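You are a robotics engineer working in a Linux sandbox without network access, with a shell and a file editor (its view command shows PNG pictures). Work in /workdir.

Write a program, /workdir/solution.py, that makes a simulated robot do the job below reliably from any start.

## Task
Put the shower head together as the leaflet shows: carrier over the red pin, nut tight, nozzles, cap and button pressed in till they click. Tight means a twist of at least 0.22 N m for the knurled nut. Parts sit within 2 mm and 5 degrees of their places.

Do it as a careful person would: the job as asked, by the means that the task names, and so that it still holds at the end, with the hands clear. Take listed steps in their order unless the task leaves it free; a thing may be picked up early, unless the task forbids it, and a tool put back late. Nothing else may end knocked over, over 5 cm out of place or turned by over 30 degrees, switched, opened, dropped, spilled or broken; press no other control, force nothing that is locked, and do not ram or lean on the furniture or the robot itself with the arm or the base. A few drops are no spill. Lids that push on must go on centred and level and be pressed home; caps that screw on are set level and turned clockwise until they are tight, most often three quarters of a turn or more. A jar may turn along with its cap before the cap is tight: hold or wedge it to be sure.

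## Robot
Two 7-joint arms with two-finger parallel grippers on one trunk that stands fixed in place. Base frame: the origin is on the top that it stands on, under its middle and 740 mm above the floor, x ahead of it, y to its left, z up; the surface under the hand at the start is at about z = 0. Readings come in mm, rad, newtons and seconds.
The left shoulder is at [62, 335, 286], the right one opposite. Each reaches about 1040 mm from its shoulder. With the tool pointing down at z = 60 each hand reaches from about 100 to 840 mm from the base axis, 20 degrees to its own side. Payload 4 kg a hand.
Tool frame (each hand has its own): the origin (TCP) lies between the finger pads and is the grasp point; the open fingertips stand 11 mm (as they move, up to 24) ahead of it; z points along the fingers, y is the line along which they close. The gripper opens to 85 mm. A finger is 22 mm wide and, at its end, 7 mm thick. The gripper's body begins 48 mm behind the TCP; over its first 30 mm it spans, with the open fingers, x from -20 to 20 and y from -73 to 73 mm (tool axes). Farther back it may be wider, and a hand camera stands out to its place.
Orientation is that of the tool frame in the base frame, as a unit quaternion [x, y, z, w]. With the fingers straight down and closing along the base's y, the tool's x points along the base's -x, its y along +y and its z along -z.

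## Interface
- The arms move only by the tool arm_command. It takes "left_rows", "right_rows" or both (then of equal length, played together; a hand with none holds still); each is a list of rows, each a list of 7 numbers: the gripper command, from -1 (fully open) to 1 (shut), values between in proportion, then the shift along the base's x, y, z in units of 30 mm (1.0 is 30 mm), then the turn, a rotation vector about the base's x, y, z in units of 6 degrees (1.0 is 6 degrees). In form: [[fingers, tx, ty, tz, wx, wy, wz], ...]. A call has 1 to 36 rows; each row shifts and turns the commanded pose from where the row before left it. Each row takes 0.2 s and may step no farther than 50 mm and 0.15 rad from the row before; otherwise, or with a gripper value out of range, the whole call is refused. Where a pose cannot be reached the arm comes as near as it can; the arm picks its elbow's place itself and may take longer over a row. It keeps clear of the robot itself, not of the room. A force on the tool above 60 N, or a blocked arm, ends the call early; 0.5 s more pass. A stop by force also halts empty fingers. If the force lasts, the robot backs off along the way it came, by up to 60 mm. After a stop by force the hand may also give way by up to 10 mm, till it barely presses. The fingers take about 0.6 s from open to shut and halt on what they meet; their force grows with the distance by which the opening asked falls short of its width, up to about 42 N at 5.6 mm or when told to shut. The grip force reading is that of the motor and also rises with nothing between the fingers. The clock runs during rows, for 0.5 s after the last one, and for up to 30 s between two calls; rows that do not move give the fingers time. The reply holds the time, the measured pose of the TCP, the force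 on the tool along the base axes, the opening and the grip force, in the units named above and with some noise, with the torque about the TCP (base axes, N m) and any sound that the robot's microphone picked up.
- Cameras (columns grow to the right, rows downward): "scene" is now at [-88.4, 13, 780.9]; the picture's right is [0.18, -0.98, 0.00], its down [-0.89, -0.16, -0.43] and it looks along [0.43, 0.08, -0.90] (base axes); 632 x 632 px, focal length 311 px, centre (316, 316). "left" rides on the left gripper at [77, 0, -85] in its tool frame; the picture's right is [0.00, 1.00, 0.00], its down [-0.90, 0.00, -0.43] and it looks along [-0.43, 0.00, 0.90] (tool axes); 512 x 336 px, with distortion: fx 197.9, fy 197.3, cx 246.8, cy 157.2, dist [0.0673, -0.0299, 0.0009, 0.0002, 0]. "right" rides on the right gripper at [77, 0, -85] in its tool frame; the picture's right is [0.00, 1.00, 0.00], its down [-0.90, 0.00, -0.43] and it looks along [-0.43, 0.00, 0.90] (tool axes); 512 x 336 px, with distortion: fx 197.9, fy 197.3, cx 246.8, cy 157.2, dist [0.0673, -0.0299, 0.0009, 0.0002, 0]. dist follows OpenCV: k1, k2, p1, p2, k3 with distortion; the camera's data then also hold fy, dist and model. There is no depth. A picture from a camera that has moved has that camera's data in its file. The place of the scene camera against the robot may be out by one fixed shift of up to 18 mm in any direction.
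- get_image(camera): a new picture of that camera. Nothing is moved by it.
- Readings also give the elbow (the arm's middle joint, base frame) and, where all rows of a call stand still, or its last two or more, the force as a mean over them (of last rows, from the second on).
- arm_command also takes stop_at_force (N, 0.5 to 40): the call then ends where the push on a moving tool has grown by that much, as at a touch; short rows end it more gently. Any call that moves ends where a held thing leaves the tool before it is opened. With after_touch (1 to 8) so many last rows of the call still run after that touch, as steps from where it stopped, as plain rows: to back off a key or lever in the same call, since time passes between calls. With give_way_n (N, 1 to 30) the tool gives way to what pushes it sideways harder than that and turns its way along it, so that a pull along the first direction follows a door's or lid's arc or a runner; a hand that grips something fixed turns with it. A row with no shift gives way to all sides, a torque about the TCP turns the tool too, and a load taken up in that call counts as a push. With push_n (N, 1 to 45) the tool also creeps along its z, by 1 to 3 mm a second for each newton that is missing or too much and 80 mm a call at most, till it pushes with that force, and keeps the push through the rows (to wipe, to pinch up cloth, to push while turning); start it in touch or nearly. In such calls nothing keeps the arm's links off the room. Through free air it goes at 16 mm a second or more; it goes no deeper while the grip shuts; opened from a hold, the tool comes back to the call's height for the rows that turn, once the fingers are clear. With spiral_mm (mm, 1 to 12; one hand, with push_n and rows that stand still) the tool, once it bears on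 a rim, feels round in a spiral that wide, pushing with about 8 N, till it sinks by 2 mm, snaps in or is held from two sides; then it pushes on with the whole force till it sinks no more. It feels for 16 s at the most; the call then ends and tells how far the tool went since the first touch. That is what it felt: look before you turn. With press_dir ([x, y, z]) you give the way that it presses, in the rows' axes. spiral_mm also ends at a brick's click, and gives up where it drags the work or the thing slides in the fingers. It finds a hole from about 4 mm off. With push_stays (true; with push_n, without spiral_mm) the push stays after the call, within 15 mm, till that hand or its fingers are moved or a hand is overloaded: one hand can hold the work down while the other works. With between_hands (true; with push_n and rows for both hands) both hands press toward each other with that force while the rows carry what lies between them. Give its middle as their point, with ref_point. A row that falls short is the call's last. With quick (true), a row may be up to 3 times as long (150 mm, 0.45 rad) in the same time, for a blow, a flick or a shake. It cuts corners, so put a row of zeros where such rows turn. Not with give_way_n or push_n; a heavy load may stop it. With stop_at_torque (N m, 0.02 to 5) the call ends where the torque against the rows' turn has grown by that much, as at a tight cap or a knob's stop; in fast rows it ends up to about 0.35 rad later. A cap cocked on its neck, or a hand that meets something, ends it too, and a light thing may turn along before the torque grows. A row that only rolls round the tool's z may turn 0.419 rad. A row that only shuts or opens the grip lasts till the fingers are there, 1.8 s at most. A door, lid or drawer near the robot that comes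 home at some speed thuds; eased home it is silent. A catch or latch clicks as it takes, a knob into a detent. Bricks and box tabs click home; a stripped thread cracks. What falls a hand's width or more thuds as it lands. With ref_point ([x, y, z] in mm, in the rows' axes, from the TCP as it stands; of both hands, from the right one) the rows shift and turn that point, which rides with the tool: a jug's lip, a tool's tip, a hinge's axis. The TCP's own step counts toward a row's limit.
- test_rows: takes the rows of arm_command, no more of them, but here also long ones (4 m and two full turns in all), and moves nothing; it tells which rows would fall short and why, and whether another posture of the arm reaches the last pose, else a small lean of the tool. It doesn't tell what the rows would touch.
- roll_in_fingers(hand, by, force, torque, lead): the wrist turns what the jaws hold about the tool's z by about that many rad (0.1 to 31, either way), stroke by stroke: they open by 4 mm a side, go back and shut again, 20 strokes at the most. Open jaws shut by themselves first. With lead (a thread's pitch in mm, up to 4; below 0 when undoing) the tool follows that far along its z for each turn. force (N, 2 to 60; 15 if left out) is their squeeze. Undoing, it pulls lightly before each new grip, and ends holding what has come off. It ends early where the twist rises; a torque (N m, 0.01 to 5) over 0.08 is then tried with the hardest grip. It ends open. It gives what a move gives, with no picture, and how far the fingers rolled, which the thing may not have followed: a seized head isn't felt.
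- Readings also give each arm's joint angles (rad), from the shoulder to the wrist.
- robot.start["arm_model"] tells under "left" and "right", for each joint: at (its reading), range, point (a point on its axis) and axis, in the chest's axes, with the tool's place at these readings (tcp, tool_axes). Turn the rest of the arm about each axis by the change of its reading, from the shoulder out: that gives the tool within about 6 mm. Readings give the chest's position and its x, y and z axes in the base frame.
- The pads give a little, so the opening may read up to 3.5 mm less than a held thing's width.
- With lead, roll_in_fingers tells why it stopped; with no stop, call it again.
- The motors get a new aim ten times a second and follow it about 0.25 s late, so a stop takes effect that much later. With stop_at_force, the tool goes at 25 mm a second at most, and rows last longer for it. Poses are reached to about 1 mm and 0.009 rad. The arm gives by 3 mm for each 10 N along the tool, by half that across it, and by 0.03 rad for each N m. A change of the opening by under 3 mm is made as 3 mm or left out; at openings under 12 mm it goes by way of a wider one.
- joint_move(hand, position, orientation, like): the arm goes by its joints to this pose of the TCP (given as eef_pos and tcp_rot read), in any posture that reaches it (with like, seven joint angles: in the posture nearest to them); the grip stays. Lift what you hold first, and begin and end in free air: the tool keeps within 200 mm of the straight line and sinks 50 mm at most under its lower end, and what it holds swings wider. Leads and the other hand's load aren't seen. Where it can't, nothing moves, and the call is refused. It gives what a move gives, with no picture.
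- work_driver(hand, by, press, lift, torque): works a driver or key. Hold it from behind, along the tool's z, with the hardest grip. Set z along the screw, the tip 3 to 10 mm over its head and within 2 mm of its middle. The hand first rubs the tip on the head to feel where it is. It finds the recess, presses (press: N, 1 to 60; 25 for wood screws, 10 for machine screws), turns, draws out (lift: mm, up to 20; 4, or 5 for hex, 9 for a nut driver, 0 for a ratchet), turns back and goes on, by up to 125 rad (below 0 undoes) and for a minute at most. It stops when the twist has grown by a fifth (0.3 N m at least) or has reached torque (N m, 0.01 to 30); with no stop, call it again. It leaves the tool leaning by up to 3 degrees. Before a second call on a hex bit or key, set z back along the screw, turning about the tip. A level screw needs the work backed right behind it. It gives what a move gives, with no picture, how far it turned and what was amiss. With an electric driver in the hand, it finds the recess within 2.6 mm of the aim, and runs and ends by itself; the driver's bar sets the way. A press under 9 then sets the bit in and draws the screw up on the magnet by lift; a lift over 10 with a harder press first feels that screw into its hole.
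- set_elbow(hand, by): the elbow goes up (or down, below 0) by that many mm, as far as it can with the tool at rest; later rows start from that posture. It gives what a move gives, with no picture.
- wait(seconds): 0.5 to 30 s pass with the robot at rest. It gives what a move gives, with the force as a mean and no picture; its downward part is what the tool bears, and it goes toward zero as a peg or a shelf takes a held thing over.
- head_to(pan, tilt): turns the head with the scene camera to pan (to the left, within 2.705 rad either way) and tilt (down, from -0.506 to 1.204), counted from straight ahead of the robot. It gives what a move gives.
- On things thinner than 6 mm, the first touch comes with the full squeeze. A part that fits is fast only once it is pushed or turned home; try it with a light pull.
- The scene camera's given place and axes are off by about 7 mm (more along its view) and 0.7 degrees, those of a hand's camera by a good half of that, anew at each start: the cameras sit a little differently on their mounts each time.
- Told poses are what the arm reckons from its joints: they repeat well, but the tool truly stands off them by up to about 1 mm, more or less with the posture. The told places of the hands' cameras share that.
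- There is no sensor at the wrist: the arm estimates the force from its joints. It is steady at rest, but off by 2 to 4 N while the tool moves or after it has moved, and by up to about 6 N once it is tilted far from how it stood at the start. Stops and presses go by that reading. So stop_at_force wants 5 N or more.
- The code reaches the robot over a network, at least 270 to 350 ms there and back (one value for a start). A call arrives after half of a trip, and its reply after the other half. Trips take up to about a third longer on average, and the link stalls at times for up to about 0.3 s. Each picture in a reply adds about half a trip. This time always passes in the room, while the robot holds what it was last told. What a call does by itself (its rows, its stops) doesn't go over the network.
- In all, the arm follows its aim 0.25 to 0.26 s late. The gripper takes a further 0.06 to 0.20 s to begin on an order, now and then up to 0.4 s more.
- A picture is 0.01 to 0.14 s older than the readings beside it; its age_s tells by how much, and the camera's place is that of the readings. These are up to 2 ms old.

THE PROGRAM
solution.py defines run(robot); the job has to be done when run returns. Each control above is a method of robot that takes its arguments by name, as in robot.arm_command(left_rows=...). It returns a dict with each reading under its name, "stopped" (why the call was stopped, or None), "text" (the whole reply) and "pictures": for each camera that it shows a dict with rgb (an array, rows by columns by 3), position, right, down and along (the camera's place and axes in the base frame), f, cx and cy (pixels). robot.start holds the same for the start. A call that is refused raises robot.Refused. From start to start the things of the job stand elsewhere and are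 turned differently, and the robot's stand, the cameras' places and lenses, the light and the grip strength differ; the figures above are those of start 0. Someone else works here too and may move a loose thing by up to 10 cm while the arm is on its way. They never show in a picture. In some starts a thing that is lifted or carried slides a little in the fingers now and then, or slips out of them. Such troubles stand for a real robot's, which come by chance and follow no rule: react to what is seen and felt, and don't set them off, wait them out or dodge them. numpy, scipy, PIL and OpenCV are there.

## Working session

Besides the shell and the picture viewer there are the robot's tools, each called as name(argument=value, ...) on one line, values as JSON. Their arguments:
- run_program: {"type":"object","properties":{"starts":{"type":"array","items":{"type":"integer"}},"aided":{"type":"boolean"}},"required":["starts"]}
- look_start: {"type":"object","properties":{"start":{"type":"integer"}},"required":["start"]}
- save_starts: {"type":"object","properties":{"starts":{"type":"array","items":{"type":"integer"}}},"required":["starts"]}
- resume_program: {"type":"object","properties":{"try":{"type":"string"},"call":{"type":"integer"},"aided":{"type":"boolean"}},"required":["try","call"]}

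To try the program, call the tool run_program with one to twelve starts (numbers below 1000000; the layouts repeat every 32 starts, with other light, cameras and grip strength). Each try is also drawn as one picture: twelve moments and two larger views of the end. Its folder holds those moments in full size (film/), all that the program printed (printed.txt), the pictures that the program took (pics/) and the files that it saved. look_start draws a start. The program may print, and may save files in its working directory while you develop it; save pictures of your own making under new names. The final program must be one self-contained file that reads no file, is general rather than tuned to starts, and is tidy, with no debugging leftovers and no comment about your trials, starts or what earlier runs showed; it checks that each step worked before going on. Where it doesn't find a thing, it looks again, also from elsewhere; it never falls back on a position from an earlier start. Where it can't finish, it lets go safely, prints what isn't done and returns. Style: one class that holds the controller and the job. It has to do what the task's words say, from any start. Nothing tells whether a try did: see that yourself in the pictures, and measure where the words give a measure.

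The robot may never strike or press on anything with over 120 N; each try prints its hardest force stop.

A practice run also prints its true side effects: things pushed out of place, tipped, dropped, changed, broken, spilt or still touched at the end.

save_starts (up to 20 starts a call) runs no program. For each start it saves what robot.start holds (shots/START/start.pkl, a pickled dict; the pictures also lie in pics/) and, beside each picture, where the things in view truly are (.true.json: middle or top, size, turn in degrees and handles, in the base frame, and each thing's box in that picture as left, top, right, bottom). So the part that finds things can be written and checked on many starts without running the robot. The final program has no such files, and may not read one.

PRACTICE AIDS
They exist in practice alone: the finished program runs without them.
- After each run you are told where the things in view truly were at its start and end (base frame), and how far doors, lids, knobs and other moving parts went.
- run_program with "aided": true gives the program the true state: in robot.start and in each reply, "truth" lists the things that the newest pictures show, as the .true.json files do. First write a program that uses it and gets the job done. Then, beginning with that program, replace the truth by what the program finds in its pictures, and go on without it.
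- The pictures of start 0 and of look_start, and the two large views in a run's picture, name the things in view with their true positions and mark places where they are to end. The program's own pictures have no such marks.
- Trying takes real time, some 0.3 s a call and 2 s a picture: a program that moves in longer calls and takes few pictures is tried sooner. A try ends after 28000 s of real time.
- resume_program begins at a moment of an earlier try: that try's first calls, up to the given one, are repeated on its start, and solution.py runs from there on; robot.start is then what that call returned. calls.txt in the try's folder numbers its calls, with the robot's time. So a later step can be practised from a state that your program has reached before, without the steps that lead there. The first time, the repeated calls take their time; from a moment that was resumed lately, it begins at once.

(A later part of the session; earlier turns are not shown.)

```bash
cd /workdir && sed -n 1,360p src/d_job.py
```

```text
# ---------------------------------------------------------------------------------- the job

class ShowerHeadJob:
    """Controls the robot and does the job. A step that goes wrong raises RuntimeError."""

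    def __init__(self, robot):
        self.robot = robot
        self.state = robot.start
        self.hand = 'left'
        self.aim = {}
        self.opening = dict.fromkeys(SHOULDERS, FULL_OPENING)
        self.mount = {camera: np.zeros(6) for camera in ('scene', *SHOULDERS)}
        self.body = {}
        self.carrier = pose((0, 0, COLLAR_TOP))
        self.leaflet = None
        self.fixtures = []
        self.ring_rest = []
        self.nooks = []
        self.things = []
        self.fitted = []
        self.remaining = list(STEPS)
        self.upset = {}
        self.held = None
        self.hold = None
        self.clicked = False
        self.popped = 0
        self.marks = {}
        self.misjudged = []
        self.absent = []

    # ------------------------------------------------------------------------------ motion

    def call(self, control, **arguments):
        before = self.tool()
        self.state = getattr(self.robot, control)(**arguments)
        heard = ' '.join(line for line in self.state['text'].splitlines()
                         if line.startswith('heard'))
        self.clicked |= 'snap' in heard or 'click' in heard
        self.popped += heard.count('pop')
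        if self.held and (self.reading('gripper_width') < PARTS[self.held].width / 3
                          or 'left the tool' in (self.state['stopped'] or '')):
            self.upset[self.held] = ((0.25 * before + 0.75 * self.tool()) @ self.hold)[:3, 3]
            self.held, self.aim[self.hand] = None, self.tool()
            raise RuntimeError('it slipped out of the fingers')

    def reading(self, name):
        return self.state[f'{self.hand}_{name}']

    def tool(self):
        frame = pose(self.reading('eef_pos'))
        frame[:3, :3] = Rotation.from_quat(self.reading('tcp_rot')).as_matrix()
        return frame

    def is_at(self, target):
        return not self.state['stopped'] and norm(self.tool()[:3, 3] - target[:3, 3]) < 3

    def play(self, steps, **options):
        """Runs rows, each a shift and a rotation vector, with the working hand."""
        fingers = max(1 - 2 * self.opening[self.hand] / FULL_OPENING, -1)
        rows = [[fingers, *(np.divide(step, (30, 30, 30, 6, 6, 6)).tolist())] for step in steps]
        self.call('arm_command', **{f'{self.hand}_rows': rows}, **options)

    def move(self, target, stride=35, **options):
        """Goes straight to a pose; tells whether the tool got there."""
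        aim = self.aim[self.hand]
        way, turn = target[:3, 3] - aim[:3, 3], turn_between(aim, target)
        count = int(np.clip(np.ceil(max(norm(way) / stride, norm(turn) / 7)), 1, 36))
        self.play([np.append(way, turn) / count] * count, **options)
        short = self.state['stopped'] or 'out of reach' in self.state['text']
        self.aim[self.hand] = self.tool() if short else target
        return not short and self.is_at(target)

    def lift(self, height, **options):
        return self.move(raised(self.aim[self.hand], height), **options)

    def push(self, force, **options):
        self.play([np.zeros(6)] * (2 if options else 8), push_n=force, **options)
        self.aim[self.hand] = self.tool()

    def swing(self, target, angles):
        """One joint move; tells whether the robot took it on."""
        try:
            self.call('joint_move', hand=self.hand, position=target[:3, 3].tolist(),
                      orientation=Rotation.from_matrix(target[:3, :3]).as_quat().tolist(),
                      like=angles.tolist())
        except self.robot.Refused:
            return False
        self.aim[self.hand] = target if self.is_at(target) else self.tool()
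        return True

    def travel(self, target):
        """Goes by the joints to a pose, in an arc over the work; tells whether it got there."""
        goal, points = posture(self.hand, target), hand_points(self.opening[self.hand])
        if goal is None:
            return False
        if self.held:
            points = np.vstack([points, transform(self.hold, outer_points(self.held))])
        blocks = [LOOSE_PARTS, *self.fixtures]
        blocks += [block(body, 0, 0, 90, radius=75) for body in self.body.values()]
        for _ in range(4):
            start = np.array(self.reading('joint angles'))
            rise = rise_between(self.hand, start, goal, points, blocks)
            if not rise and self.swing(target, goal):
                return self.is_at(target)
            top = summit(start, goal, max(rise, 0.12))
            if not self.swing(tool_at(self.hand, top), top) or self.state['stopped']:
                break
        return False

    def set_fingers(self, opening):
        if opening != self.opening[self.hand]:
            self.opening[self.hand] = opening
            self.play([np.zeros(6)])

    def rise(self):
        """Lifts the tool straight out of the work, then back to the height for travel."""
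        if self.tool()[2, 3] < HOVER - 5:
            hover = hover_over(self.aim[self.hand])
            self.lift(25, stride=9)
            if hover[2, 3] > self.aim[self.hand][2, 3] + 1:
                self.move(hover)

    def park(self):
        """Takes the working hand up and aside; tells whether it got there."""
        self.rise()
        high = pose((500, SHOULDERS[self.hand][1], 600), tilt=40) @ DOWN
        if norm(self.tool()[:3, 3] - high[:3, 3]) < 10 or self.travel(high):
            return True
        self.lift(200)
        return self.travel(high)

    def use(self, hand):
        if hand != self.hand and not self.park():
            raise RuntimeError(f'the {self.hand} arm cannot get out of the way')
        self.hand = hand

    # ------------------------------------------------------------------------------ looking

    def look(self, camera=None):
        camera = camera or self.hand
        picture = self.robot.get_image(camera=camera)['pictures'][camera]
        view = make_view(picture, self.mount[camera])
        if camera == self.hand:
            hide_fingers(view, self.tool(), self.reading('gripper_width'))
        return view

    def look_at(self, spot, offsets, back):
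        """Pictures of a spot by a hand's camera, from places that far beside it and back from it."""
        points, blocks = hand_points(FULL_OPENING), self.obstacles()
        hands = sorted(SHOULDERS, key=lambda hand: hand != self.hand)
        for tilt, turn, hand in product((0, 20, 40, 55), (0, 45, -45, 90, -90, 140, -140), hands):
            frame = pose((*spot[:2], 0), heading(hand, spot) + turn)
            tools = [hover_over(frame @ pose((-x, y, 0), 0, tilt) @ DOWN @ pose((0, 0, -back)))
                     for x, y in offsets]
            tools = [tool for tool in tools if pose_cost(hand, [tool], points, blocks) < 40]
            if len(tools) > len(offsets) / 2:
                self.use(hand)
                self.set_fingers(FULL_OPENING)
                return [self.look() for tool in tools if self.travel(tool)]
        return []

    def look_across(self, spot):
        """Up to two pictures of a spot from low down, which show a part's profile."""
        points, blocks, views = hand_points(FULL_OPENING), self.obstacles(), []
        for turn in (0, 75, -75, 140, -140):
            tool = pose(spot, heading(self.hand, spot) + turn, 40) @ DOWN @ pose((0, 0, -100))
            way = [tool, raised(tool, 25), hover_over(tool)]
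            if (len(views) < 2 and pose_cost(self.hand, way, points, blocks) < 12
                    and self.travel(way[2]) and self.move(tool)):
                views.append(self.look())
            self.rise()
        return views

    def take_stock(self, view, centre=None, reach=None):
        """Brings the list of loose parts up to date with a picture; gives those seen in it."""
        if centre is None:
            centre, reach = view.camera[:3, 3], 1.15 * view.camera[2, 3]
        names = {step.name for step in self.remaining}
        seen = [thing for thing in detect_parts(view, centre, reach, names)
                if clearance(thing.pose[None, :3, 3], self.fixtures + ROBOT_BLOCKS) > 0
                and not any(thing.name == other.name and distance(thing.pose, other.pose) < 20
                            for other in self.absent)]

        def outdated(thing):
            part = PARTS[thing.name]
            spots = transform(thing.pose, loop(part.radius * 0.9, part.band[2]))
            gone = (shows(labels_at(view, spots), TABLE).mean() > 0.9
                    and norm(thing.pose[:2, 3] - centre[:2]) < reach - 25)
            return gone or any(distance(thing.pose, other.pose) < 22
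                               or thing.name == other.name and 'nozzle' not in thing.name
                               and thing.name != 'cap' for other in seen)

        self.things = [thing for thing in self.things if not outdated(thing)] + seen
        return seen

    def survey(self):
        """Finds the body, calibrates the cameras on it, then finds the leaflet and the parts."""
        for self.hand in SHOULDERS:
            self.aim[self.hand] = self.tool()
            self.lift(max(380 - self.tool()[2, 3], 0))
        for self.hand in SHOULDERS:
            self.park()
        scene, rough = self.find_body()
        views = [self.calibrate('right', rough), self.calibrate('left', self.body['right'])]
        body = self.body['left']
        error = body[:3, 3] - detect_body(scene, body[:3, 3], 80)[0][:3, 3]
        self.mount['scene'][:3] = error @ scene.camera[:3, :3]
        scene = scene._replace(camera=scene.camera @ nudge(self.mount['scene']))
        self.leaflet, _ = match_pattern(scene, leaflet_pattern(), body @ pose((265, 0, 0)),
                                        (70, 250), 18)
        self.fixtures = body_blocks(body) + leaflet_blocks(self.leaflet)
        self.nooks = [*transform(body, lattice((0, 140), 0, 20)),
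                      *transform(self.leaflet, lattice(-70, (-150, 0, 150), 0))]
        self.take_stock(scene, body[:3, 3], 650)
        for view in views:
            self.take_stock(view)

    def find_body(self):
        for pan in (None, 0.0, 0.6, -0.6):
            if pan is not None:
                self.call('head_to', pan=pan, tilt=1.0)
            scene = self.look('scene')
            body, fit = detect_body(scene, (500, 0), 500)
            if fit > 0.6:
                return scene, body
        raise RuntimeError('the body was not found')

    def calibrate(self, hand, rough):
        """Measures a hand camera's mount and the body's pose from views all round the body."""
        self.use(hand)
        self.set_fingers(FULL_OPENING)
        centre, ahead = rough[:3, 3], heading(hand, rough[:3, 3])
        views, guesses = [], []
        for turn, back, side, z in ((0, 35, 0, 215), (-130, 40, 0, 125), (-65, 10, 30, 150),
                                    (0, 45, 0, 115), (65, 10, -30, 150), (130, 40, 0, 125)):
            if self.travel(pose(centre, ahead + turn) @ pose((-back, side, z)) @ DOWN):
                views.append(self.look())
                guesses.append(detect_body(views[-1], centre, 60))
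                centre = max(guesses, key=lambda guess: guess[1])[0][:3, 3]
        if len(views) < 4:
            raise RuntimeError(f'the {hand} hand cannot look at the body')
        body = max(guesses, key=lambda guess: guess[1])[0]
        body[:3, 3] = np.median([guess[0][:3, 3] for guess in guesses], axis=0)

        def scene(numbers):
            frame = body @ pose((*numbers[6:8], 0), numbers[8])
            return [(view._replace(camera=view.camera @ nudge(numbers)), frame) for view in views]

        numbers, quality = fit_edges(scene, BODY_OUTLINE, [(70, 40)],
                                     np.array([8, 8, 8, 1, 1, 1, 8, 8, 3.0]),
                                     (10, 7, 5, 3, 2, 1.5))
        if quality < 0.5:
            raise RuntimeError(f'the {hand} camera cannot be calibrated on the body')
        self.mount[hand] = numbers[:6]
        view, self.body[hand] = scene(numbers)[0]
        return view

    def known(self, name):
        return [thing for thing in self.things if thing.name == name]

    def forget(self, thing):
        self.things = [other for other in self.things if other is not thing]

    def note(self, thing):
        """Enters a part in the list, instead of what was thought to lie in its place."""
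        self.things = [other for other in self.things
                       if norm(middle_of(other) - middle_of(thing)) > 12] + [thing]
        return thing

    def find(self, name):
        """A loose part of that name. Where one is missing, looks for it from further places."""
        wanted = sum(step.name == name for step in self.remaining) if name in self.upset else 1
        if len(self.known(name)) < wanted:
            for _ in self.search(name):
                if len(self.known(name)) >= wanted:
                    break
        if not self.known(name):
            raise RuntimeError(f'no {name} was found')
        return max(self.known(name),
                   key=lambda thing: thing.score - distance(thing.pose, self.tool()) / 2000)

    def search(self, name):
        """Looks for a part in one place after another, and yields after each."""
        def scan(spot):
            for view in self.look_at(spot, [(30, 0)], 280):
                self.take_stock(view)

        body = self.body[self.hand]
        fell_at = [self.upset[name]] if name in self.upset else []
        for spot in fell_at:
            yield scan(spot)
            if not self.absent:
                yield self.inspect(name, [spot, *self.nooks[:2]], 105, least_fit=0.6)
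        self.park()
        yield self.take_stock(self.look('scene'), body[:3, 3], 650)
        for y, x in product((-250, 0, 250, -450, 450), (80, -120)):
            yield scan(transform(body, (x, y, 0)))
        spots = [*fell_at, *self.nooks, *map(middle_of, self.absent + self.things)]
        self.upset[name] = spots[0]
        yield self.inspect(name, spots, 105)

    def inspect(self, name, spots, reach, before=None, least_fit=0.42):
        """Finds how a part lies near one of the spots, on the table or on other things."""
        self.forget(before)
        others = self.fitted + [other for other in self.things if other.name in (name, *DISCS)]
        seat = Thing(name, self.seat(self.hand, self.remaining[0]), 0)
        sheet = block(self.leaflet, 510, 0, 2000, half=(500, 215))
        setting = Setting(sum(map(part_blocks, others), [sheet, *self.fixtures, *self.ring_rest]),
                          middle_of(seat), [other for other in others if other.name == name],
                          self.misjudged + self.absent)
        thing = Thing(name, None, least_fit, reach < 50)
        for index, spot in enumerate(spots):
            if thing.score < 0.8 and all(norm((spot - other)[:2]) > 40 for other in spots[:index]):
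                views = self.look_at(spot, [(77, 0), (30, 90), (-40, 0), (30, -90)], 60)
                frame, fit = find_lie(views, name, spot, reach, setting) if views else (None, 0)
                thing = thing._replace(pose=frame, score=fit) if fit > thing.score else thing
        if thing.pose is None:
            return None
        if thing.inspected and name not in DISCS:
            views += self.look_across(middle_of(thing))
            thing = thing._replace(pose=find_lie(views, name, middle_of(thing), 10, setting)[0])
        axis = thing.pose[:3, 2]
        if before is not None and max(abs(axis[2]), abs(before.pose[2, 2])) < 0.3:
            thing = turned_over(thing) if axis @ before.pose[:3, 2] < 0 else thing
        elif not PARTS[name].profile and axis[2] < 0:
            thing = turned_over(thing)
        return self.note(thing._replace(score=thing.score + 2))

    # ------------------------------------------------------------------------------ planning

    def obstacles(self, but=None):
        things = [thing for thing in self.things + self.fitted if thing is not but]
        return sum(map(part_blocks, things), self.fixtures + self.ring_rest + ROBOT_BLOCKS)

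    def seat(self, hand, step, yaw=0):
        carrier = self.carrier if step.on_carrier else pose()
        return self.body[hand] @ carrier @ pose(step.place, yaw)

    def plan_seat(self, hand, step, hold):
        """The cost and the pose of the handiest way to set a held part in its place."""
        body = self.body[hand]
        blocks = leaflet_blocks(self.leaflet) + ROBOT_BLOCKS
        if step.name == 'ring':
            blocks = blocks + [block(body, *PIN, 56, radius=12)]
        points = hand_points(PARTS[step.name].width + 4)
        options = []
        for seat in (self.seat(hand, step, yaw) for yaw in step.yaws):
            tool = seat @ inv(hold)
            options.append((pose_cost(hand, [tool, hover_over(tool)], points, blocks), seat))
        return min(options, key=lambda option: option[0])

    def best_grip(self, thing, step, grips, barred):
        """The best hand and one of the grips, unlike the barred ones; None if none is possible."""
        blocks, least, best = self.obstacles(but=thing), np.inf, None
        for (penalty, grip), hand in product(sorted(grips, key=lambda pair: pair[0]), SHOULDERS):
            if penalty > least:
                break
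            way = [grip.tool, raised(grip.tool, 22), hover_over(grip.tool)]
            way += [viewpoint(grip.tool)] * stands(thing)
            turn = norm(turn_between(self.tool(), grip.tool))
```

```bash
cd /workdir && sed -n 361,700p src/d_job.py
```

```text
            cost = (penalty + pose_cost(hand, way, hand_points(grip.opening), blocks)
                    + (min(turn / 10, 2) if hand == self.hand else 6)
                    + 150 * sum(hand == other and norm(turn_between(tool, grip.tool)) < 20
                                for other, tool in barred))
            if cost < least and not (grip.final and np.isinf(self.plan_seat(hand, step, grip.hold)[0])):
                least, best = cost, (hand, grip)
        return best

    def plan_grip(self, thing, step, barred):
        """The hand and the grip for a part; off its middle only where there is no other room."""
        for tilts, shifts in ((TILTS, (0,)), (TILTS[:5], (-8, 8))):
            best = self.best_grip(thing, step, grips_for(thing, tilts, shifts), barred)
            if best:
                return best
        self.forget(thing)
        self.misjudged.append(thing)
        raise RuntimeError(f'the {thing.name} cannot be reached')

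    def free_spots(self, radius):
        """Places on the bare table, each with a penalty for being cramped or awkward to reach."""
        scene, blocks = self.look('scene'), self.obstacles()
        area = np.vstack([loop(10, 0), loop(radius + 25, 0)])
        spots = lattice(np.arange(-240, 241, 30), np.arange(-420, 421, 30), 0)
        for spot in transform(self.body[self.hand], spots):
            gap = clearance(spot[None], blocks) - radius
            awkward = abs(norm((spot - SHOULDERS[self.hand])[:2]) - 490)
            bare = shows(labels_at(scene, area + spot), TABLE).mean() > 0.98
            if gap > 20 and awkward < 190 and bare:
                yield spot, max(60 - gap, 0) / 2 + max(awkward - 50, 0) / 8

    def plan_rests(self):
        """Tool poses that set the held part on the table, with the part's pose; the best first."""
        name, part = self.held, PARTS[self.held]
        blocks, points, options = self.obstacles(), hand_points(part.width + 13), []
        own_yaw = yaw_of(inv(self.hold)) if len(part.holes) else 0
        for (spot, cramped), (tilt, penalty), turn in product(
                self.free_spots(part.radius), rests_for(name, self.hold, (-39, 69)).items(),
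                (0, -25, 25, -60, 60, -90, 90, 120, -120, 180)):
            yaw = heading(self.hand, spot) + turn - own_yaw
            tool = on_table(name, spot, yaw, tilt) @ inv(self.hold)
            tool = raised(tool, max(-transform(tool, hand_points(part.width))[:, 2].min(), 0))
            cost = (pose_cost(self.hand, [raised(tool, 1.5), hover_over(tool)], points, blocks)
                    + cramped + penalty + distance(tool, self.tool()) / 100
                    + norm(turn_between(self.tool(), tool)) / 20)
            if cost < np.inf:
                options.append((cost, tool, on_table(name, spot, yaw, tilt * (abs(tilt) > 40))))
        return [option[1:] for option in sorted(options, key=lambda option: option[0])]

    # ------------------------------------------------------------------------------ handling

    def approach(self, step, barred):
        """Finds a part, looks at it closely and brings the open fingers over it."""
        thing, measured = self.find(step.name), False
        if step.name in self.upset and not thing.inspected:
            thing = self.inspect(step.name, [middle_of(thing)], 35, thing) or self.miss(thing)
        for _ in range(8):
            hand, grip = self.plan_grip(thing, step, barred)
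            place = viewpoint(grip.tool) if stands(thing) else hover_over(grip.tool)
            there = (measured and hand == self.hand and distance(self.tool(), place) < 30
                     and norm(turn_between(self.tool(), place)) < 20)
            self.use(hand)
            self.set_fingers(grip.opening)
            if there or self.travel(place):
                if stands(thing) and not there:
                    thing, measured = self.measure(thing), True
                    continue
                if self.move(hover_over(grip.tool)) and self.move(raised(grip.tool, 22), stride=25):
                    if not (grip.final and self.stands_on_its_head(thing)):
                        return thing, grip
                    thing = self.note(turned_over(thing))
                    self.rise()
                    continue
            barred.append((hand, grip.tool))
            self.rise()
        raise RuntimeError(f'the hand did not get to the {step.name}')

    def miss(self, thing):
        """Gives up a place where a part was thought to be."""
        self.forget(thing)
        self.absent.append(thing)
        raise RuntimeError(f'the {thing.name} is not where it was seen')

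    def measure(self, thing):
        """The standing part as the hand's camera now shows it."""
        name, view = thing.name, self.look()
        seen = [other for other in self.take_stock(view) if other.name == name]
        self.forget(thing)
        if thing.inspected and colour_share(view, name, thing.pose, TABLE) < 0.5:
            seen = [thing]
        if not seen:
            self.miss(thing)
        nearest = min(seen, key=lambda other: distance(other.pose, thing.pose))
        frame, quality = locate(view, name, nearest.pose)
        if quality < (0.6 if name in DISCS else 0.35) and name not in self.upset:
            self.upset[name] = middle_of(nearest)
            raise RuntimeError(f'the {name} does not seem to stand flat')
        if frame[2, 3] > 1 and not self.ring_rest:
            rest, _ = match_pattern(view, rest_pattern(), raised(frame, -REST_HEIGHT), (1, 1), 90)
            self.ring_rest = rest_blocks(rest)
            self.nooks.append(rest[:3, 3])
        return self.note(nearest._replace(pose=frame))

    def stands_on_its_head(self, thing):
        """Looks closely at a standing part: whether a fall has left its plain end on top."""
        if thing.name not in MARKS:
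            return False
        view, key = self.look(), (self.hand, thing.name)
        if colour_share(view, thing.name, thing.pose, TABLE) > 0.5:
            raise RuntimeError(f'the {thing.name} has moved')
        mark = marking(view, thing.name, locate(view, thing.name, thing.pose)[0])
        if thing.name not in self.upset:
            self.marks[key] = mark
            return False
        return mark < np.sqrt(PLAIN * self.marks.get(key, MARKS[thing.name][2]))

    def pick(self, step, barred):
        """Grips a part and lifts it; tells whether it can go to its place in this grip."""
        part = PARTS[step.name]
        thing, grip = self.approach(step, barred)
        thing = self.note(thing._replace(score=2.0, inspected=False))
        if not self.move(grip.tool, stop_at_force=14):
            if self.tool()[2, 3] > grip.tool[2, 3] + 2:
                barred.append((self.hand, grip.tool))
                self.misjudged.append(thing)
                raise RuntimeError(f'the fingers met something beside the {step.name}')
            self.lift(1.5)
        self.set_fingers(0)
        width = self.reading('gripper_width')
        least, most = ((part.width - 3.5, part.width + 2.5) if stands(thing)
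                       else (min(part.width, part.height) / 2, grip.opening - 2.5))
        if not least < width < most:
            self.set_fingers(grip.opening)
            if stands(thing) and width > 10:
                self.miss(thing)
            barred.append((self.hand, grip.tool))
            self.misjudged.append(thing)
            raise RuntimeError(f'the fingers did not get the {step.name}')
        self.forget(thing)
        self.held, self.misjudged, self.absent = step.name, [], []
        self.hold = pose(grip.tool[:3, :3].T @ (grip.tool - self.tool())[:3, 3] * (1, 0, 1)) @ grip.hold
        self.rise()
        return grip.final

    def measure_hold(self):
        """Measures how the ring, the carrier or the spray face lies in the fingers."""
        part, view, tool = PARTS[self.held], self.look(), self.tool()
        frame, quality = fit_held(view, self.held, tool, self.hold)
        if quality < 0.5:
            raise RuntimeError(f'the {self.held} does not lie well in the fingers')
        self.hold = frame

    def release(self, margin):
        """Opens the fingers by a margin."""
        self.held = None
        self.set_fingers(self.reading('gripper_width') + margin)

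    def put_down(self):
        """Sets the held part on a free piece of table, as nearly upright as its grip allows."""
        for tool, rest in self.plan_rests()[:20]:
            if self.travel(hover_over(tool)):
                self.move(raised(tool, 25))
                self.move(raised(tool, 8), stride=10)
                self.move(raised(tool, -0.3), stop_at_force=10)
                self.note(Thing(self.held, rest, 2.0))
                self.release(13)
                return self.rise()
        self.move(raised(self.aim[self.hand], -underside(self.held, self.tool() @ self.hold)),
                  stop_at_force=10)
        self.upset[self.held] = (self.tool() @ self.hold)[:3, 3]
        self.release(13)
        self.rise()

    def height_over(self, seat):
        return (self.tool() @ self.hold)[2, 3] - seat[2, 3]

    def insert(self, step):
        """Carries the held part over its place, sets it in and lets go of it."""
        for measured in (False, True) if step.name in DISCS else (True,):
            cost, seat = self.plan_seat(self.hand, step, self.hold)
            target = seat @ inv(self.hold)
            near = norm(turn_between(self.tool(), target)) < 20 and distance(self.tool(), target) < 40
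            if cost == np.inf or not (self.move if near else self.travel)(hover_over(target)):
                raise RuntimeError(f'the hand cannot bring the {step.name} to its place')
            if not measured:
                self.measure_hold()
        if not (self.move(raised(target, step.entry + 9)) and self.move(raised(target, step.entry + 3), stride=8)):
            raise RuntimeError(f'the {step.name} met something over its place')
        self.clicked = False
        if step.name == 'ring':
            lowest = transform(target, hand_points(PARTS['ring'].width))[:, 2].min()
            self.move(raised(target, COLLAR_TOP - lowest), stride=4)
        elif step.name == 'nut':
            self.screw_on(seat)
        else:
            self.set_in(step, seat)
        if self.held:
            self.release(6.5)
        try:
            if step.clicks and not (self.clicked or self.press(step, seat)):
                raise RuntimeError(f'the {step.name} did not click')
            self.rise()
            if not step.clicks and step.name != 'nut':
                self.check_seat(step, seat)
        except RuntimeError:
            self.upset[step.name] = seat[:3, 3]
            raise
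        self.fitted.append(Thing(step.name, seat, 0))

    def set_in(self, step, seat):
        """Lowers the held part into its place, feeling for the hole if it meets a rim."""
        def inside():
            return self.clicked or self.height_over(seat) < (step.entry - 2.5 if step.clicks else 1.5)

        pressed_later = step.name in ('cap', 'button')
        self.move(raised(seat @ inv(self.hold), 1.2 if pressed_later else -0.5), stop_at_force=11)
        if not inside():
            self.push(12, spiral_mm=3)
        if not inside():
            raise RuntimeError(f'the {step.name} did not go into its place')
        if step.clicks and not pressed_later and not self.clicked:
            self.push(25)
            self.lift(0.5)

    def press(self, step, seat):
        """Presses a part home with the shut fingertips; tells whether it clicked."""
        height = PARTS[step.name].height + fingertip(0)
        top = pose(seat[:3, 3] + (0, 0, height), yaw_of(self.tool())) @ DOWN
        self.lift(top[2, 3] + step.entry + 6 - self.tool()[2, 3], stride=9)
        self.set_fingers(0)
        self.move(raised(top, step.entry + 3))
        self.move(top, stop_at_force=11)
        for force in (28, 42):
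            if not self.clicked and self.tool()[2, 3] > top[2, 3] - 2:
                self.push(force)
        return self.clicked

    def secure(self):
        """Presses the push fits again if one of them was heard to come loose."""
        for step, thing in zip(STEPS, self.fitted):
            above = pose((*thing.pose[:2, 3], HOVER + 10), heading(self.hand, thing.pose[:3, 3]))
            if self.popped and step.clicks and self.travel(above @ DOWN):
                self.clicked = False
                self.popped -= self.press(step, thing.pose)
                self.rise()

    def roll(self, by, **options):
        """Turns the nut in the fingers, following its thread; gives the angle (rad)."""
        self.call('roll_in_fingers', hand=self.hand, by=by, force=30,
                  lead=THREAD_PITCH if by > 0 else -THREAD_PITCH, **options)
        self.opening[self.hand], self.aim[self.hand] = self.reading('gripper_width'), self.tool()
        return self.state['fingers rolled']

    def screw_on(self, seat):
        """Sets the nut on the stud and turns it till it is tight; takes it off if it binds."""
        self.lift(-4.5, stop_at_force=10)
        self.held, turned = None, 0
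        for _ in range(3):
            turned += self.roll(30, torque=NUT_TORQUE)
            if 'twist' in (self.state['stopped'] or ''):
                if turned > LEAST_NUT_TURN:
                    return
                break
        self.upset['nut'] = seat[:3, 3]
        for _ in range(3):
            self.roll(-30)
            if self.reading('gripper_width') < PARTS['nut'].width + 2:
                self.held, self.opening[self.hand] = 'nut', 0
                break
        raise RuntimeError('the nut did not get tight')

    def check_seat(self, step, seat):
        """Looks whether a part that gives no sign of its own has stayed in its place."""
        part, view = PARTS[step.name], self.look()
        spread = (2, 2, 1.5, 1.5, 1.5, 3) if step.name in DISCS else (2, 2, 0, 0, 0, 0)
        outline = np.vstack([part.rim, *part.holes])
        frame, quality = fit_pose(view, outline, seat, spread, part.hubs,
                                  (4, 2.5, 1.5) if step.name in DISCS else (2, 1.5))
        share = colour_share(view, step.name, frame, part.colour)
        if (min(quality, share) < (0.55 if step.name in DISCS else 0.3)
                or norm(frame[:3, 3] - seat[:3, 3]) > 3.5):
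            raise RuntimeError(f'the {step.name} does not lie in its place')
        if step.name == 'carrier':
            frame, _ = fit_pose(view, outline, seat, (2, 2, 0, 0, 0, 3), part.hubs)
            self.carrier = inv(self.body[self.hand]) @ frame

    def recover(self):
        """Gets the hand free after a mishap, with what it holds set down."""
        for _ in range(2):
            try:
                self.rise()
                if self.held:
                    self.upset.setdefault(self.held, self.tool()[:3, 3])
                    self.put_down()
                return
            except (RuntimeError, self.robot.Refused) as trouble:
                print(f'While getting free: {trouble}')

    def do_step(self, step):
        barred, troubles = [], 0
        for _ in range(24):
            try:
                self.secure()
                if self.pick(step, barred):
                    return self.insert(step)
                self.put_down()
                barred.clear()
            except (RuntimeError, self.robot.Refused) as trouble:
                print(f'{step.name}: {trouble}')
                self.recover()
                troubles += 1
                if troubles == 8:
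                    break
        raise RuntimeError(f'the {step.name} could not be fitted')

    def run(self):
        try:
            self.survey()
            while self.remaining:
                self.do_step(self.remaining[0])
                self.remaining.pop(0)
            self.secure()
            print('A push fit may be loose.' if self.popped else 'The shower head is put together.')
        except (RuntimeError, self.robot.Refused) as trouble:
            print(f'Stopped: {trouble}. Not done:', ', '.join(step.name for step in self.remaining))
        if not self.park():
            print(f'The {self.hand} arm could not be moved out of the way.')


def run(robot):
    ShowerHeadJob(robot).run()
```

```bash
cd /workdir && ls runs | tail -20 && ls runs/031_start14 && cat dev/wrap.py && cut -c1-200 runs/031_start14/log.txt | sed -n 1,400p | grep -n -i -E "carrier|face|nozzle" | head -80
```

```text
026_start15
026_start37
026_start5
026_start7
027_start2
027_start5
028_start12
028_start2
029_start12
029_start3
030_start12
030_start4
031_start10
031_start13
031_start14
031_start3
031_start4
031_start6
031_start8
031_start9
calls.txt
film
film.png
insp.pkl
log.txt
pics
printed.txt
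solution.py
views.pkl


# ==== development wrapper (not part of the final program)
import pickle as _pk, time as _tm, traceback as _tb
np.set_printoptions(suppress=True, precision=1, linewidth=200)
_LOG = []; _VIEWS = []; _J = [None]; _N = [0]; _ODD = [None]
def _log(*a):
    _LOG.append(' '.join(str(x) for x in a))
_print = print
def print(*a):
    _log('PRINT', *a); _print(f'[{_J[0].state["t"]:.0f}s c{_N[0]}]', *a)
def _p6(T): return np.r_[T[:3, 3], yaw_of(T), np.degrees(np.arccos(np.clip(abs(T[2, 2]), 0, 1)))]
class _Robot:
    def __init__(s, r): s._r = r; s.start = r.start; s.Refused = r.Refused
    def __getattr__(s, name):
        def f(**kw):
            j = _J[0]; h = j.hand; _N[0] += 1
            try: out = getattr(s._r, name)(**kw)
            except s.Refused as e:
                _log(f'  c{_N[0]} {name} REFUSED', str(e)[:200]); raise
            if name == 'get_image':
                cam = kw['camera']; p = out['pictures'][cam]
                _VIEWS.append(dict(n=_N[0], cam=cam, pic={k: v for k, v in p.items() if k != 'rgb'}, png=cv2.imencode('.png', np.asarray(p['rgb']))[1], tool=j.tool(), w=j.reading('gripper_width'), mount=j.mount[cam].copy(), held=j.held, hold=None if j.hold is None else j.hold.copy(), body=j.body.get(h), by=_tb.extract_stack()[-3 if 0 else -1].name, stack=[x.name for x in _tb.extract_stack()[-8:]], truth=out.get('truth')))
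                _log(f'  c{_N[0]} look {cam} #{len(_VIEWS) - 1}')
                _TN = {'water filter':'filter','flow limiter':'limiter','sealing ring':'ring','nozzle carrier':'carrier','knurled nut':'nut','trim cap':'cap','mode button':'button'}
                tr = out.get('truth') or []
                if j.held and cam != 'scene':
                    c = transform(j.tool() @ j.hold, (0, 0, PARTS[j.held].height / 2))
                    m = [t for t in tr if _TN.get(t['name'], t['name']) == j.held and norm(t['centre'] - c) < 30]
                    if m:
                        m = min(m, key=lambda t: norm(t['centre'] - c)); _log('    true', *((m['centre'] - c) @ j.tool()[:3, :3]).round(1), m['tilt'])
                odd = [f"{t['name']}{t['centre']}/{t['tilt']}" for t in tr if t.get('tilt', 0) > 20]
                if odd and odd != _ODD[0]: _log('    odd', *odd); _ODD[0] = odd
                return out
            if name == 'test_rows':
                _log(f'  c{_N[0]} test_rows', {k: v for k, v in out.items() if k != 'pictures'}); return out
            extra = [x[:160] for x in out['text'].split('\n') if not x.startswith(('left_', 'right_', 't:', 'chest', 'head pan', 'left joints', 'right joints', 'stopped in', 'stops so'))]
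            opt = {k: v for k, v in kw.items() if not k.endswith('_rows') and k not in ('hand', 'position', 'orientation', 'like')}
            T = pose(out[h + '_eef_pos']); T[:3, :3] = Rotation.from_quat(out[h + '_tcp_rot']).as_matrix()
            _log(f'  c{_N[0]} {out["t"]:.0f}s {h[0]} {name[:5]}', opt or '', _p6(T), 'F', np.array(out[h + '_contact_force']).round().astype(int), 'w', out[h + '_gripper_width'], ('q %s' % np.array(out[h + '_joint angles'])) if name != 'arm_command' else '', ('STOP ' + out['stopped'][:80]) if out['stopped'] else '', extra or '')
            return out
        return f
def _trace(name):
    orig = getattr(ShowerHeadJob, name)
    def f(self, *a, **k):
        _log(name, *[x if isinstance(x, str) else getattr(x, 'name', '') for x in a[:1]])
        return orig(self, *a, **k)
    setattr(ShowerHeadJob, name, f)
for _n in ('do_step', 'pick', 'insert', 'put_down', 'press', 'park', 'measure_hold', 'check_seat', 'recover', 'calibrate', 'inspect', 'look_at', 'screw_on', 'drag_out', *EXTRA_TRACE):
    if hasattr(ShowerHeadJob, _n): _trace(_n)
_fit = fit_edges
def fit_edges(scene, outline, hubs, spread, reaches):
    n, q = _fit(scene, outline, hubs, spread, reaches); _log('    fit', np.array2string(n, precision=2), f'q{q:.2f}'); return n, q
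_ts = ShowerHeadJob.take_stock
def _take(self, *a, **k):
    r = _ts(self, *a, **k); _log('    seen', ' '.join(f'{t.name[:4]}({t.pose[0, 3]:.0f},{t.pose[1, 3]:.0f})' for t in r), 'known', len(self.things)); return r
ShowerHeadJob.take_stock = _take
_mv = ShowerHeadJob.move
def _move(self, target, *a, **k):
    r = _mv(self, target, *a, **k); _LOG[-1] += ' err ' + str(self.tool()[:3, 3] - target[:3, 3]); return r
ShowerHeadJob.move = _move
_ho = ShowerHeadJob.height_over
def _hov(self, *a):
    r = _ho(self, *a); _log(f'    height_over {r:.2f}'); return r
ShowerHeadJob.height_over = _hov
_INSP = []; _FITS = []
_TN = {'water filter':'filter','flow limiter':'limiter','sealing ring':'ring','nozzle carrier':'carrier','knurled nut':'nut','trim cap':'cap','mode button':'button'}
_bl = best_lie
def best_lie(*a, **k):
    r = _bl(*a, **k); _FITS.append(round(float(r[1]), 2)); return r
_fl = find_lie
def find_lie(views, name, centre, reach, taken, *a):
    _FITS.clear(); r, fit = _fl(views, name, centre, reach, taken, *a); idx = list(range(len(_VIEWS) - len(views), len(_VIEWS)))
    _INSP.append(dict(name=name, centre=centre, reach=reach, setting=(taken.blocks, taken.seat, [tuple(t) for t in taken.misjudged]), twins=[tuple(t) for t in taken.twins], idx=idx))
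    c = centre if r is None else transform(r, (0, 0, PARTS[name].height / 2))
    tr = [t for i in idx for t in (_VIEWS[i]['truth'] or []) if _TN.get(t['name'], t['name']) == name]
    t = min(tr, key=lambda t: norm(t['centre'] - c)) if tr else None
    _log(f'    lie #{len(_INSP) - 1}', _FITS, 'none' if r is None else f'{c.round().astype(int)} tilt {tilt_of(r):.0f}', '' if t is None else f"true {(t['centre'] - c).round().astype(int)} tilt {t['tilt']}")
    return r, fit
_mk = marking
def marking(view, name, frame):
    r = _mk(view, name, frame); c = frame[:3, 3]
    tr = [t for t in (_VIEWS[-1]['truth'] or []) if _TN.get(t['name'], t['name']) == name and norm(t['centre'] - c) < 30]
    _VIEWS[-1]['mark'] = (name, frame); _log(f'    mark {name} {r:.3f}', tr[0]['tilt'] if tr else ''); return r
_rb = rise_between
def rise_between(*a):
    r = _rb(*a)
    if r: _log('    arc', r)
    return r
def run(robot):
    j = ShowerHeadJob(_Robot(robot)); _J[0] = j; t0 = _tm.process_time()
    try:
        MAIN(j)
    finally:
        _print(f'sim {j.state["t"]:.0f}s calls {_N[0]} pics {len(_VIEWS)} cpu {_tm.process_time() - t0:.0f}s')
        open('log.txt', 'w').write('\n'.join(_LOG) + '\n'); _pk.dump(_VIEWS, open('views.pkl', 'wb')); _pk.dump(_INSP, open('insp.pkl', 'wb'))
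129:do_step carrier
130:pick carrier
145:insert carrier
159:check_seat carrier
163:do_step rain nozzle
164:pick rain nozzle
174:    mark rain nozzle 0.099 
179:insert rain nozzle
191:do_step rain nozzle
192:pick rain nozzle
202:    mark rain nozzle 0.098 
207:insert rain nozzle
219:do_step rain nozzle
220:pick rain nozzle
241:pick rain nozzle
251:    mark rain nozzle 0.117 
256:insert rain nozzle
268:do_step jet nozzle
269:pick jet nozzle
279:    mark jet nozzle 0.067 
284:insert jet nozzle
292:do_step jet nozzle
293:pick jet nozzle
303:    mark jet nozzle 0.072 
308:insert jet nozzle
320:do_step jet nozzle
321:pick jet nozzle
331:    mark jet nozzle 0.073 
336:insert jet nozzle
348:do_step spray face
349:pick spray face
365:insert spray face
381:check_seat spray face
```

```bash
cd /workdir && sed -n '145,190p;256,267p;284,291p;308,319p;336,420p' runs/031_start14/log.txt | cut -c1-190
```

```text
insert carrier
  c98 220s r joint  [315.  150.6 135.4  15.4   0.1] F [-2 -1 -1] w 19.1 q [ 1.1  0.7  0.   1.4 -0.   1.  -0.8]  
measure_hold
  c99 look right #23
    fit [ 0.38  0.34 -0.48 -0.15  0.31  0.24] q0.87
  c100 221s r arm_c  [315.  150.7 135.1  14.9   0.1] F [-1 -1 -1] w 19.1    err [0.5 0.1 0.1]
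  c101 222s r arm_c  [313.9 151.  117.9  14.9   0.1] F [-2 -1  0] w 19.1    err [-0.6  0.4  0.5]
  c102 223s r arm_c  [314.1 150.2 111.1  14.9   0.1] F [-1  0  0] w 19.1    err [-0.4 -0.4 -0.3]
  c103 226s r arm_c {'stop_at_force': 11} [314.9 150.9  81.1  14.9   0. ] F [-1  1  2] w 19.1    err [0.4 0.3 0.2]
    height_over -0.30
    height_over -0.30
  c104 227s r arm_c  [314.9 150.7  81.   15.3   0. ] F [0 1 1] w 25.6   
  c105 228s r arm_c  [314.6 150.5 106.1  15.3   0.2] F [0 0 0] w 25.6    err [ 0.1 -0.1  0.2]
  c106 230s r arm_c  [314.7 150.8 134.8  15.3   0.2] F [-1  1  0] w 25.6    err [ 0.2  0.2 -0.2]
check_seat carrier
  c107 look right #24
    fit [ 0.43  0.01 -0.09 -0.55  0.2   0.53] q0.88
    fit [0.49 0.04 0.   0.   0.   0.46] q0.87
do_step rain nozzle
pick rain nozzle
  c108 232s r arm_c  [314.7 150.9 135.2  15.3   0. ] F [-2  1  0] w 34.9   
  c109 234s r joint  [160.3  -0.6 135.1  15.3   0.2] F [0 1 0] w 34.9 q [ 1.3  0.3 -0.   2.1  0.   0.7 -1. ]  
  c110 look right #25
    seen rain(112,71) jet (161,65) rain(176,121) rain(223,16) known 10
    fit [0.53 0.12 0.   0.   0.   0.  ] q1.00
  c111 237s r arm_c  [223.4  15.5 135.   14.8   0.1] F [0 2 2] w 34.9    err [ 0.2 -0.2  0. ]
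  c112 239s r arm_c  [223.3  15.6  54.2  14.9   0.2] F [-1  1  0] w 34.9    err [ 0.1 -0.1 -0.2]
  c113 look right #26
    fit [0.06 0.03 0.   0.   0.   0.  ] q0.80
    mark rain nozzle 0.099 
  c114 241s r arm_c {'stop_at_force': 14} [222.9  15.9  32.6  14.8   0.2] F [-1  1  0] w 34.9    err [-0.3  0.2  0.2]
  c115 242s r arm_c  [222.8  15.9  32.4  14.8   0. ] F [-1  1  0] w 22.1   
  c116 244s r arm_c  [223.2  16.   57.8  14.8   0. ] F [0 0 1] w 22.1    err [0.  0.3 0.4]
  c117 245s r arm_c  [222.7  15.7 135.4  14.8   0.1] F [0 0 0] w 22.1    err [-0.5  0.   0.4]
insert rain nozzle
  c118 252s r joint  [350.3 170.5 134.7 120.6   0.1] F [0 1 0] w 22.1 q [ 1.   0.8 -0.   1.2  0.   1.1  1.1]  
  c119 253s r arm_c  [349.8 171.   96.3 120.6   0.1] F [0 0 0] w 22.1    err [-0.1  0.2  0.1]
  c120 254s r arm_c  [349.5 170.8  90.  120.6   0.2] F [-1 -1  1] w 22.1    err [-0.4 -0.  -0.2]
  c121 256s r arm_c {'stop_at_force': 11} [350.1 171.4  82.8 120.5   0.1] F [-1  0  4] w 22.1    err [0.2 0.6 1.9]
    height_over 1.40
    height_over 1.40
  c122 258s r arm_c {'push_n': 25} [350.  171.8  81.6 120.7   0. ] F [-6 -7 25] w 22.1   ['heard: snap']
  c123 259s r arm_c  [350.1 171.8  81.6 120.7   0. ] F [-5 -6 24] w 22.1    err [ 0.1  0.  -0.5]
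  c124 261s r arm_c  [349.9 171.6  81.3 120.7   0.1] F [-1  0  1] w 28.3   
  c125 262s r arm_c  [349.6 170.4  92.4 120.7   0.2] F [-2  0  0] w 28.3    err [ -0.4  -1.4 -14.7]
  c126 263s r arm_c  [349.5 170.1 120.7 120.7   0. ] F [0 1 0] w 28.3    err [ -0.5  -1.7 -14.3]
insert rain nozzle
  c173 347s r joint  [315.8 111.  134.9   0.8   0. ] F [-1  0  1] w 22.1 q [ 1.   0.6  0.   1.5 -0.   1.  -1. ]  
  c174 348s r arm_c  [315.9 111.4  96.8   0.8   0.1] F [-2  0  1] w 22.1    err [0.1 0.7 0.1]
  c175 350s r arm_c  [315.6 110.5  90.9   0.8   0. ] F [-2  0  0] w 22.1    err [-0.2 -0.2  0.2]
  c176 351s r arm_c {'stop_at_force': 11} [315.9 110.9  83.1   0.8   0.1] F [0 0 2] w 22.1    err [0.1 0.2 1.7]
    height_over 1.20
    height_over 1.20
  c177 353s r arm_c {'push_n': 25} [315.9 111.2  81.7   0.8   0.3] F [-5 -5 24] w 22.1   ['heard: snap']
  c178 354s r arm_c  [315.9 111.   81.7   0.9   0.1] F [-5 -5 24] w 22.1    err [ 0.  -0.2 -0.5]
  c179 356s r arm_c  [315.8 110.8  81.7   0.8   0.1] F [-1  0 -1] w 28.3   
  c180 358s r arm_c  [315.8 110.9  94.4   0.8   0.2] F [-1  0 -1] w 28.3    err [ -0.1  -0.3 -12.8]
  c181 359s r arm_c  [315.5 110.3 121.4   0.8   0.2] F [0 1 0] w 28.3    err [ -0.3  -1.  -13.6]
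insert jet nozzle
  c192 375s r joint  [315.1 191.4 135.3   0.7   0.1] F [-1  2  1] w 17.6 q [ 1.1  0.8  0.   1.2 -0.   1.1 -1.1]  
  c193 376s r arm_c  [315.1 191.   96.5   0.7   0.1] F [-1  1  1] w 17.6    err [0.3 0.3 0.1]
  c194 378s r arm_c  [314.8 190.8  90.6   0.7   0.2] F [0 2 1] w 17.6    err [0.  0.1 0.2]
  c195 379s r arm_c {'stop_at_force': 11} [315.2 190.8  81.9   0.7   0.1] F [0 2 1] w 17.6  STOP stopped in row 1 (right hand): the force on the tool changed by as much as was a ['heard: sna
  c196 380s r arm_c  [315.3 190.7  82.9   0.7   0.1] F [0 2 2] w 24.4   
  c197 382s r arm_c  [315.1 190.3 107.5   0.7   0.1] F [0 1 0] w 24.4    err [-0.1 -0.5  0.6]
  c198 383s r arm_c  [314.3 190.7 135.1   0.7   0.1] F [0 1 0] w 24.4    err [-1.  -0.1  0.1]
insert jet nozzle
  c209 406s r joint  [281.1 130.6 134.7 120.4   0.1] F [-1  0  0] w 17.6 q [ 1.1  0.6 -0.   1.5  0.   1.   1. ]  
  c210 407s r arm_c  [281.2 130.6  96.9 120.4   0.1] F [-1  1  0] w 17.6    err [0.3 0.3 0.4]
  c211 408s r arm_c  [280.8 130.4  91.1 120.4   0.1] F [-1  1  0] w 17.6    err [-0.1  0.1  0.6]
  c212 409s r arm_c {'stop_at_force': 11} [281.1 130.4  83.  120.4   0.1] F [0 1 3] w 17.6    err [0.2 0.1 1.8]
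    height_over 1.30
    height_over 1.30
  c213 412s r arm_c {'push_n': 25} [281.4 130.7  81.8 120.4   0.3] F [-4 -5 24] w 17.6   ['heard: snap']
  c214 413s r arm_c  [281.3 130.7  81.8 120.4   0.3] F [-3 -5 25] w 17.6    err [-0.1  0.  -0.5]
  c215 414s r arm_c  [281.4 130.8  81.7 120.4   0.2] F [-2  1  0] w 24.4   
  c216 416s r arm_c  [281.  130.2  94.  120.4   0.2] F [-1  0 -1] w 24.4    err [ -0.4  -0.5 -13.3]
  c217 417s r arm_c  [280.9 130.7 121.6 120.4   0.2] F [-1  1  1] w 24.4    err [ -0.4   0.1 -13.4]
insert jet nozzle
  c228 440s r joint  [349.8 130.5 135.   60.7   0.2] F [ 1  0 -1] w 17.6 q [ 1.   0.7 -0.   1.4  0.   1.   0. ]  
  c229 441s r arm_c  [349.7 130.7  96.4  60.7   0. ] F [1 0 1] w 17.6    err [-0.3 -0.1 -0.2]
  c230 442s r arm_c  [350.2 130.5  90.5  60.7   0.2] F [1 0 1] w 17.6    err [ 0.2 -0.3 -0.1]
  c231 444s r arm_c {'stop_at_force': 11} [350.2 131.4  83.1  60.7   0. ] F [0 0 5] w 17.6    err [0.2 0.6 1.8]
    height_over 1.30
    height_over 1.30
  c232 446s r arm_c {'push_n': 25} [350.1 131.3  81.6  60.7   0. ] F [-5 -8 24] w 17.6   ['heard: snap']
  c233 447s r arm_c  [350.1 131.3  81.6  60.7   0.1] F [-5 -7 24] w 17.6    err [ 0.   0.  -0.5]
  c234 450s r arm_c  [350.1 131.2  81.6  60.7   0.2] F [0 0 0] w 24.4   
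  c235 451s r arm_c  [349.9 130.6  94.5  60.7   0.2] F [ 0 -1 -1] w 24.4    err [ -0.2  -0.7 -12.6]
  c236 452s r arm_c  [350.  130.8 121.8  60.8   0.2] F [0 0 1] w 24.4    err [ -0.1  -0.5 -13.2]
do_step spray face
pick spray face
park
  c237 454s r arm_c  [349.7 130.5 147.1  60.8   0.2] F [ 0 -1  0] w 24.4    err [ -0.4  -0.8 -12.9]
  c238 457s r joint  [ 499.7 -330.7  600.3   -0.2   39.9] F [-2  1  0] w 24.4 q [ 0.  -0.1  0.   1.2  0.   1.3  0. ]  
  c239 459s l arm_c  [500.2 329.9 600.1   0.1  39.8] F [ 1 -1  0] w 48.7   
  c240 463s l joint  [205.8 502.1 135.4  45.    0.3] F [1 0 0] w 48.7 q [-0.9  0.1  0.   2.4 -0.   0.6  0.1]  
  c241 look left #39
    seen spra(245,530) known 5
    fit [0.83 0.44 0.   0.   0.   0.  ] q1.00
    fit [-0.03 -0.   -0.    0.    0.   -0.02] q1.00
  c242 465s l arm_c  [246.4 531.  134.7  51.1   0.3] F [ 1  0 -1] w 48.7    err [ 0.1  0.3 -0.3]
  c243 467s l arm_c  [245.6 530.3  66.2  51.1   0.1] F [0 0 0] w 48.7    err [-0.7 -0.4 -0.2]
  c244 468s l arm_c {'stop_at_force': 14} [245.9 530.4  44.6  51.    0.1] F [0 0 1] w 48.7    err [-0.4 -0.3  0.2]
  c245 470s l arm_c  [245.9 530.1  44.5  51.    0.1] F [ 0 -1  0] w 35.9   
  c246 471s l arm_c  [246.4 530.7  68.9  51.    0.3] F [ 0  0 -2] w 35.9    err [ 0.1 -0.  -0.5]
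  c247 472s l arm_c  [246.1 530.7 135.5  51.    0.3] F [ 1  0 -2] w 35.9    err [-0.2 -0.   0.5]
insert spray face
    arc 0.12
  c248 475s l joint  [366.6 362.8 171.4  10.7   6.9] F [ 0  1 -1] w 35.7 q [-0.1  0.1 -0.   2.2  0.   0.7 -0.1]  
  c249 478s l joint  [314.  150.9 135.2 -29.4   0.2] F [ 1  0 -2] w 35.7 q [ 0.6  0.3 -0.   2.2  0.   0.7 -0.1]  
measure_hold
  c250 look left #40
    fit [-1.78 -0.02  0.21  0.05 -0.13  5.98] q0.92
  c251 480s l arm_c  [315.6 150.2 134.6 -23.5   0.2] F [ 0  1 -2] w 35.7    err [-0.1  0.1 -0.4]
  c252 481s l arm_c  [315.6 150.4 110.5 -23.5   0.2] F [ 0  0 -1] w 35.7    err [-0.1  0.3 -0.2]
  c253 482s l arm_c  [315.8 150.  104.6 -23.7   0.2] F [ 0  0 -1] w 35.7    err [ 0.1 -0.1 -0.1]
  c254 484s l arm_c {'stop_at_force': 11} [315.7 150.   84.9 -23.5   0.3] F [-1 -2  2] w 35.7    err [-0.  -0.1  0.7]
    height_over 0.19
    height_over 0.19
  c255 485s l arm_c  [315.4 150.4  83.5 -23.4   0.2] F [-1  0  0] w 42.4   
  c256 486s l arm_c  [315.3 150.4 109.  -23.4   0.3] F [ 0  0 -1] w 42.4    err [-0.4  0.3 -0.2]
  c257 487s l arm_c  [315.3 150.4 135.1 -23.5   0.3] F [ 1  0 -2] w 42.4    err [-0.4  0.3  0.1]
check_seat spray face
  c258 look left #41
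    fit [-0.03 -0.53 -0.11 -0.03  0.08 -2.6 ] q0.78
do_step nut
pick nut
  c259 490s l arm_c  [315.6 150.2 135.  -23.5   0.2] F [ 1  0 -2] w 48.3   
  c260 494s l joint  [ 387.5 -211.5  134.8  -30.     0.4] F [ 1  2 -1] w 48.3 q [ 1.   0.9 -0.   1.   0.   1.3 -0.5]  
  c261 look left #42
    seen nut(438,-241) known 4
    fit [0.27 0.22 0.   0.   0.   0.  ] q1.00
  c262 496s l arm_c  [ 437.7 -240.8  134.9  -30.     0.2] F [-1  0 -1] w 48.3    err [-0.2  0.4 -0.1]
  c263 498s l arm_c  [ 438.  -241.9   49.   -30.     0.2] F [ 0 -1  0] w 48.3    err [ 0.1 -0.7  0.6]
  c264 look left #43
    fit [-0.42  0.47  0.    0.    0.    0.  ] q1.00
    mark nut 0.551 
  c265 500s l arm_c {'stop_at_force': 14} [ 437.9 -241.    25.7  -30.     0.2] F [-1  1  0] w 48.3    err [ 0.   0.2 -0.7]
  c266 502s l arm_c  [ 438.1 -241.3   26.2  -30.     0.2] F [-1  1  0] w 35.9   
  c267 503s l arm_c  [ 437.8 -241.1   50.9  -30.     0.2] F [-1  0 -2] w 35.9    err [-0.1  0.1 -0.5]
  c268 505s l arm_c  [ 437.9 -241.   134.8  -30.     0.2] F [ 0 -1 -1] w 35.9    err [ 0.   0.2 -0.2]
insert nut
  c269 510s l joint  [314.2 150.8 134.6 -29.9   0.2] F [ 0  0 -1] w 35.9 q [ 0.6  0.3 -0.   2.2  0.   0.7 -0.1]  
  c270 511s l arm_c  [314.7 151.  108.1 -29.9   0.2] F [ 0  0 -1] w 35.9    err [ 0.2  0.7 -0.1]
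  c271 512s l arm_c  [314.4 150.4 102.  -29.9   0.2] F [-1 -1 -1] w 35.9    err [-0.1  0.1 -0.2]
screw_on 
  c272 513s l arm_c {'stop_at_force': 10} [314.6 150.1  98.  -29.9   0.2] F [-1  0  0] w 35.9    err [ 0.1 -0.2  0.3]
  c273 579s l roll_ {'by': 30, 'force': 30, 'lead': 1.25, 'torque': 0.35} [314.6 150.7  95.1  89.7   0.3] F [ 0  0 -1] w 53.5 q [-0.2  0.8 -1.3  2.2  1.   1.   3. ]  ['fingers rolled: 16.755
  c274 606s l roll_ {'by': 30, 'force': 30, 'lead': 1.25, 'torque': 0.35} [ 314.8  150.5   95.2 -160.1    0.4] F [ 0  0 -1] w 53.5 q [ 0.   0.5 -0.8  2.2  0.7  0.6  1.5] STOP the twist at th
  c275 607s l arm_c  [ 314.4  150.6  120.1 -160.     0.5] F [ 0  0 -1] w 53.5    err [-0.4  0.1 -0.1]
  c276 608s l arm_c  [ 314.7  150.4  135.2 -160.1    0.3] F [ 0  0 -2] w 53.5    err [-0.  -0.1  0.2]
do_step cap
pick cap
  c277 610s l arm_c  [ 314.5  150.6  135.2 -160.1    0.4] F [ 0  0 -2] w 42.8   
    arc 0.12
  c278 613s l joint  [ 321.1   61.   163.2 -109.1    3.4] F [ 0  1 -1] w 42.8 q [ 0.4  0.4 -0.5  2.   0.3  0.8  0.8]  
  c279 617s l joint  [278.7 -28.1 134.9 -60.2   0.1] F [ 1  0 -1] w 42.8 q [ 1.   0.5 -0.   1.9  0.   0.8  0. ]  
  c280 look left #44
    seen cap(307,-78) butt(323,-7) known 3
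    fit [-2.11  1.    0.    0.    0.    0.  ] q0.96
  c281 619s l arm_c  [304.5 -77.3 134.5 -60.2   0.1] F [0 1 0] w 42.8    err [-0.3 -0.6 -0.5]
  c282 620s l arm_c  [304.7 -76.3  51.  -60.1   0. ] F [-2  0  0] w 42.8    err [-0.1  0.4  0.1]
```

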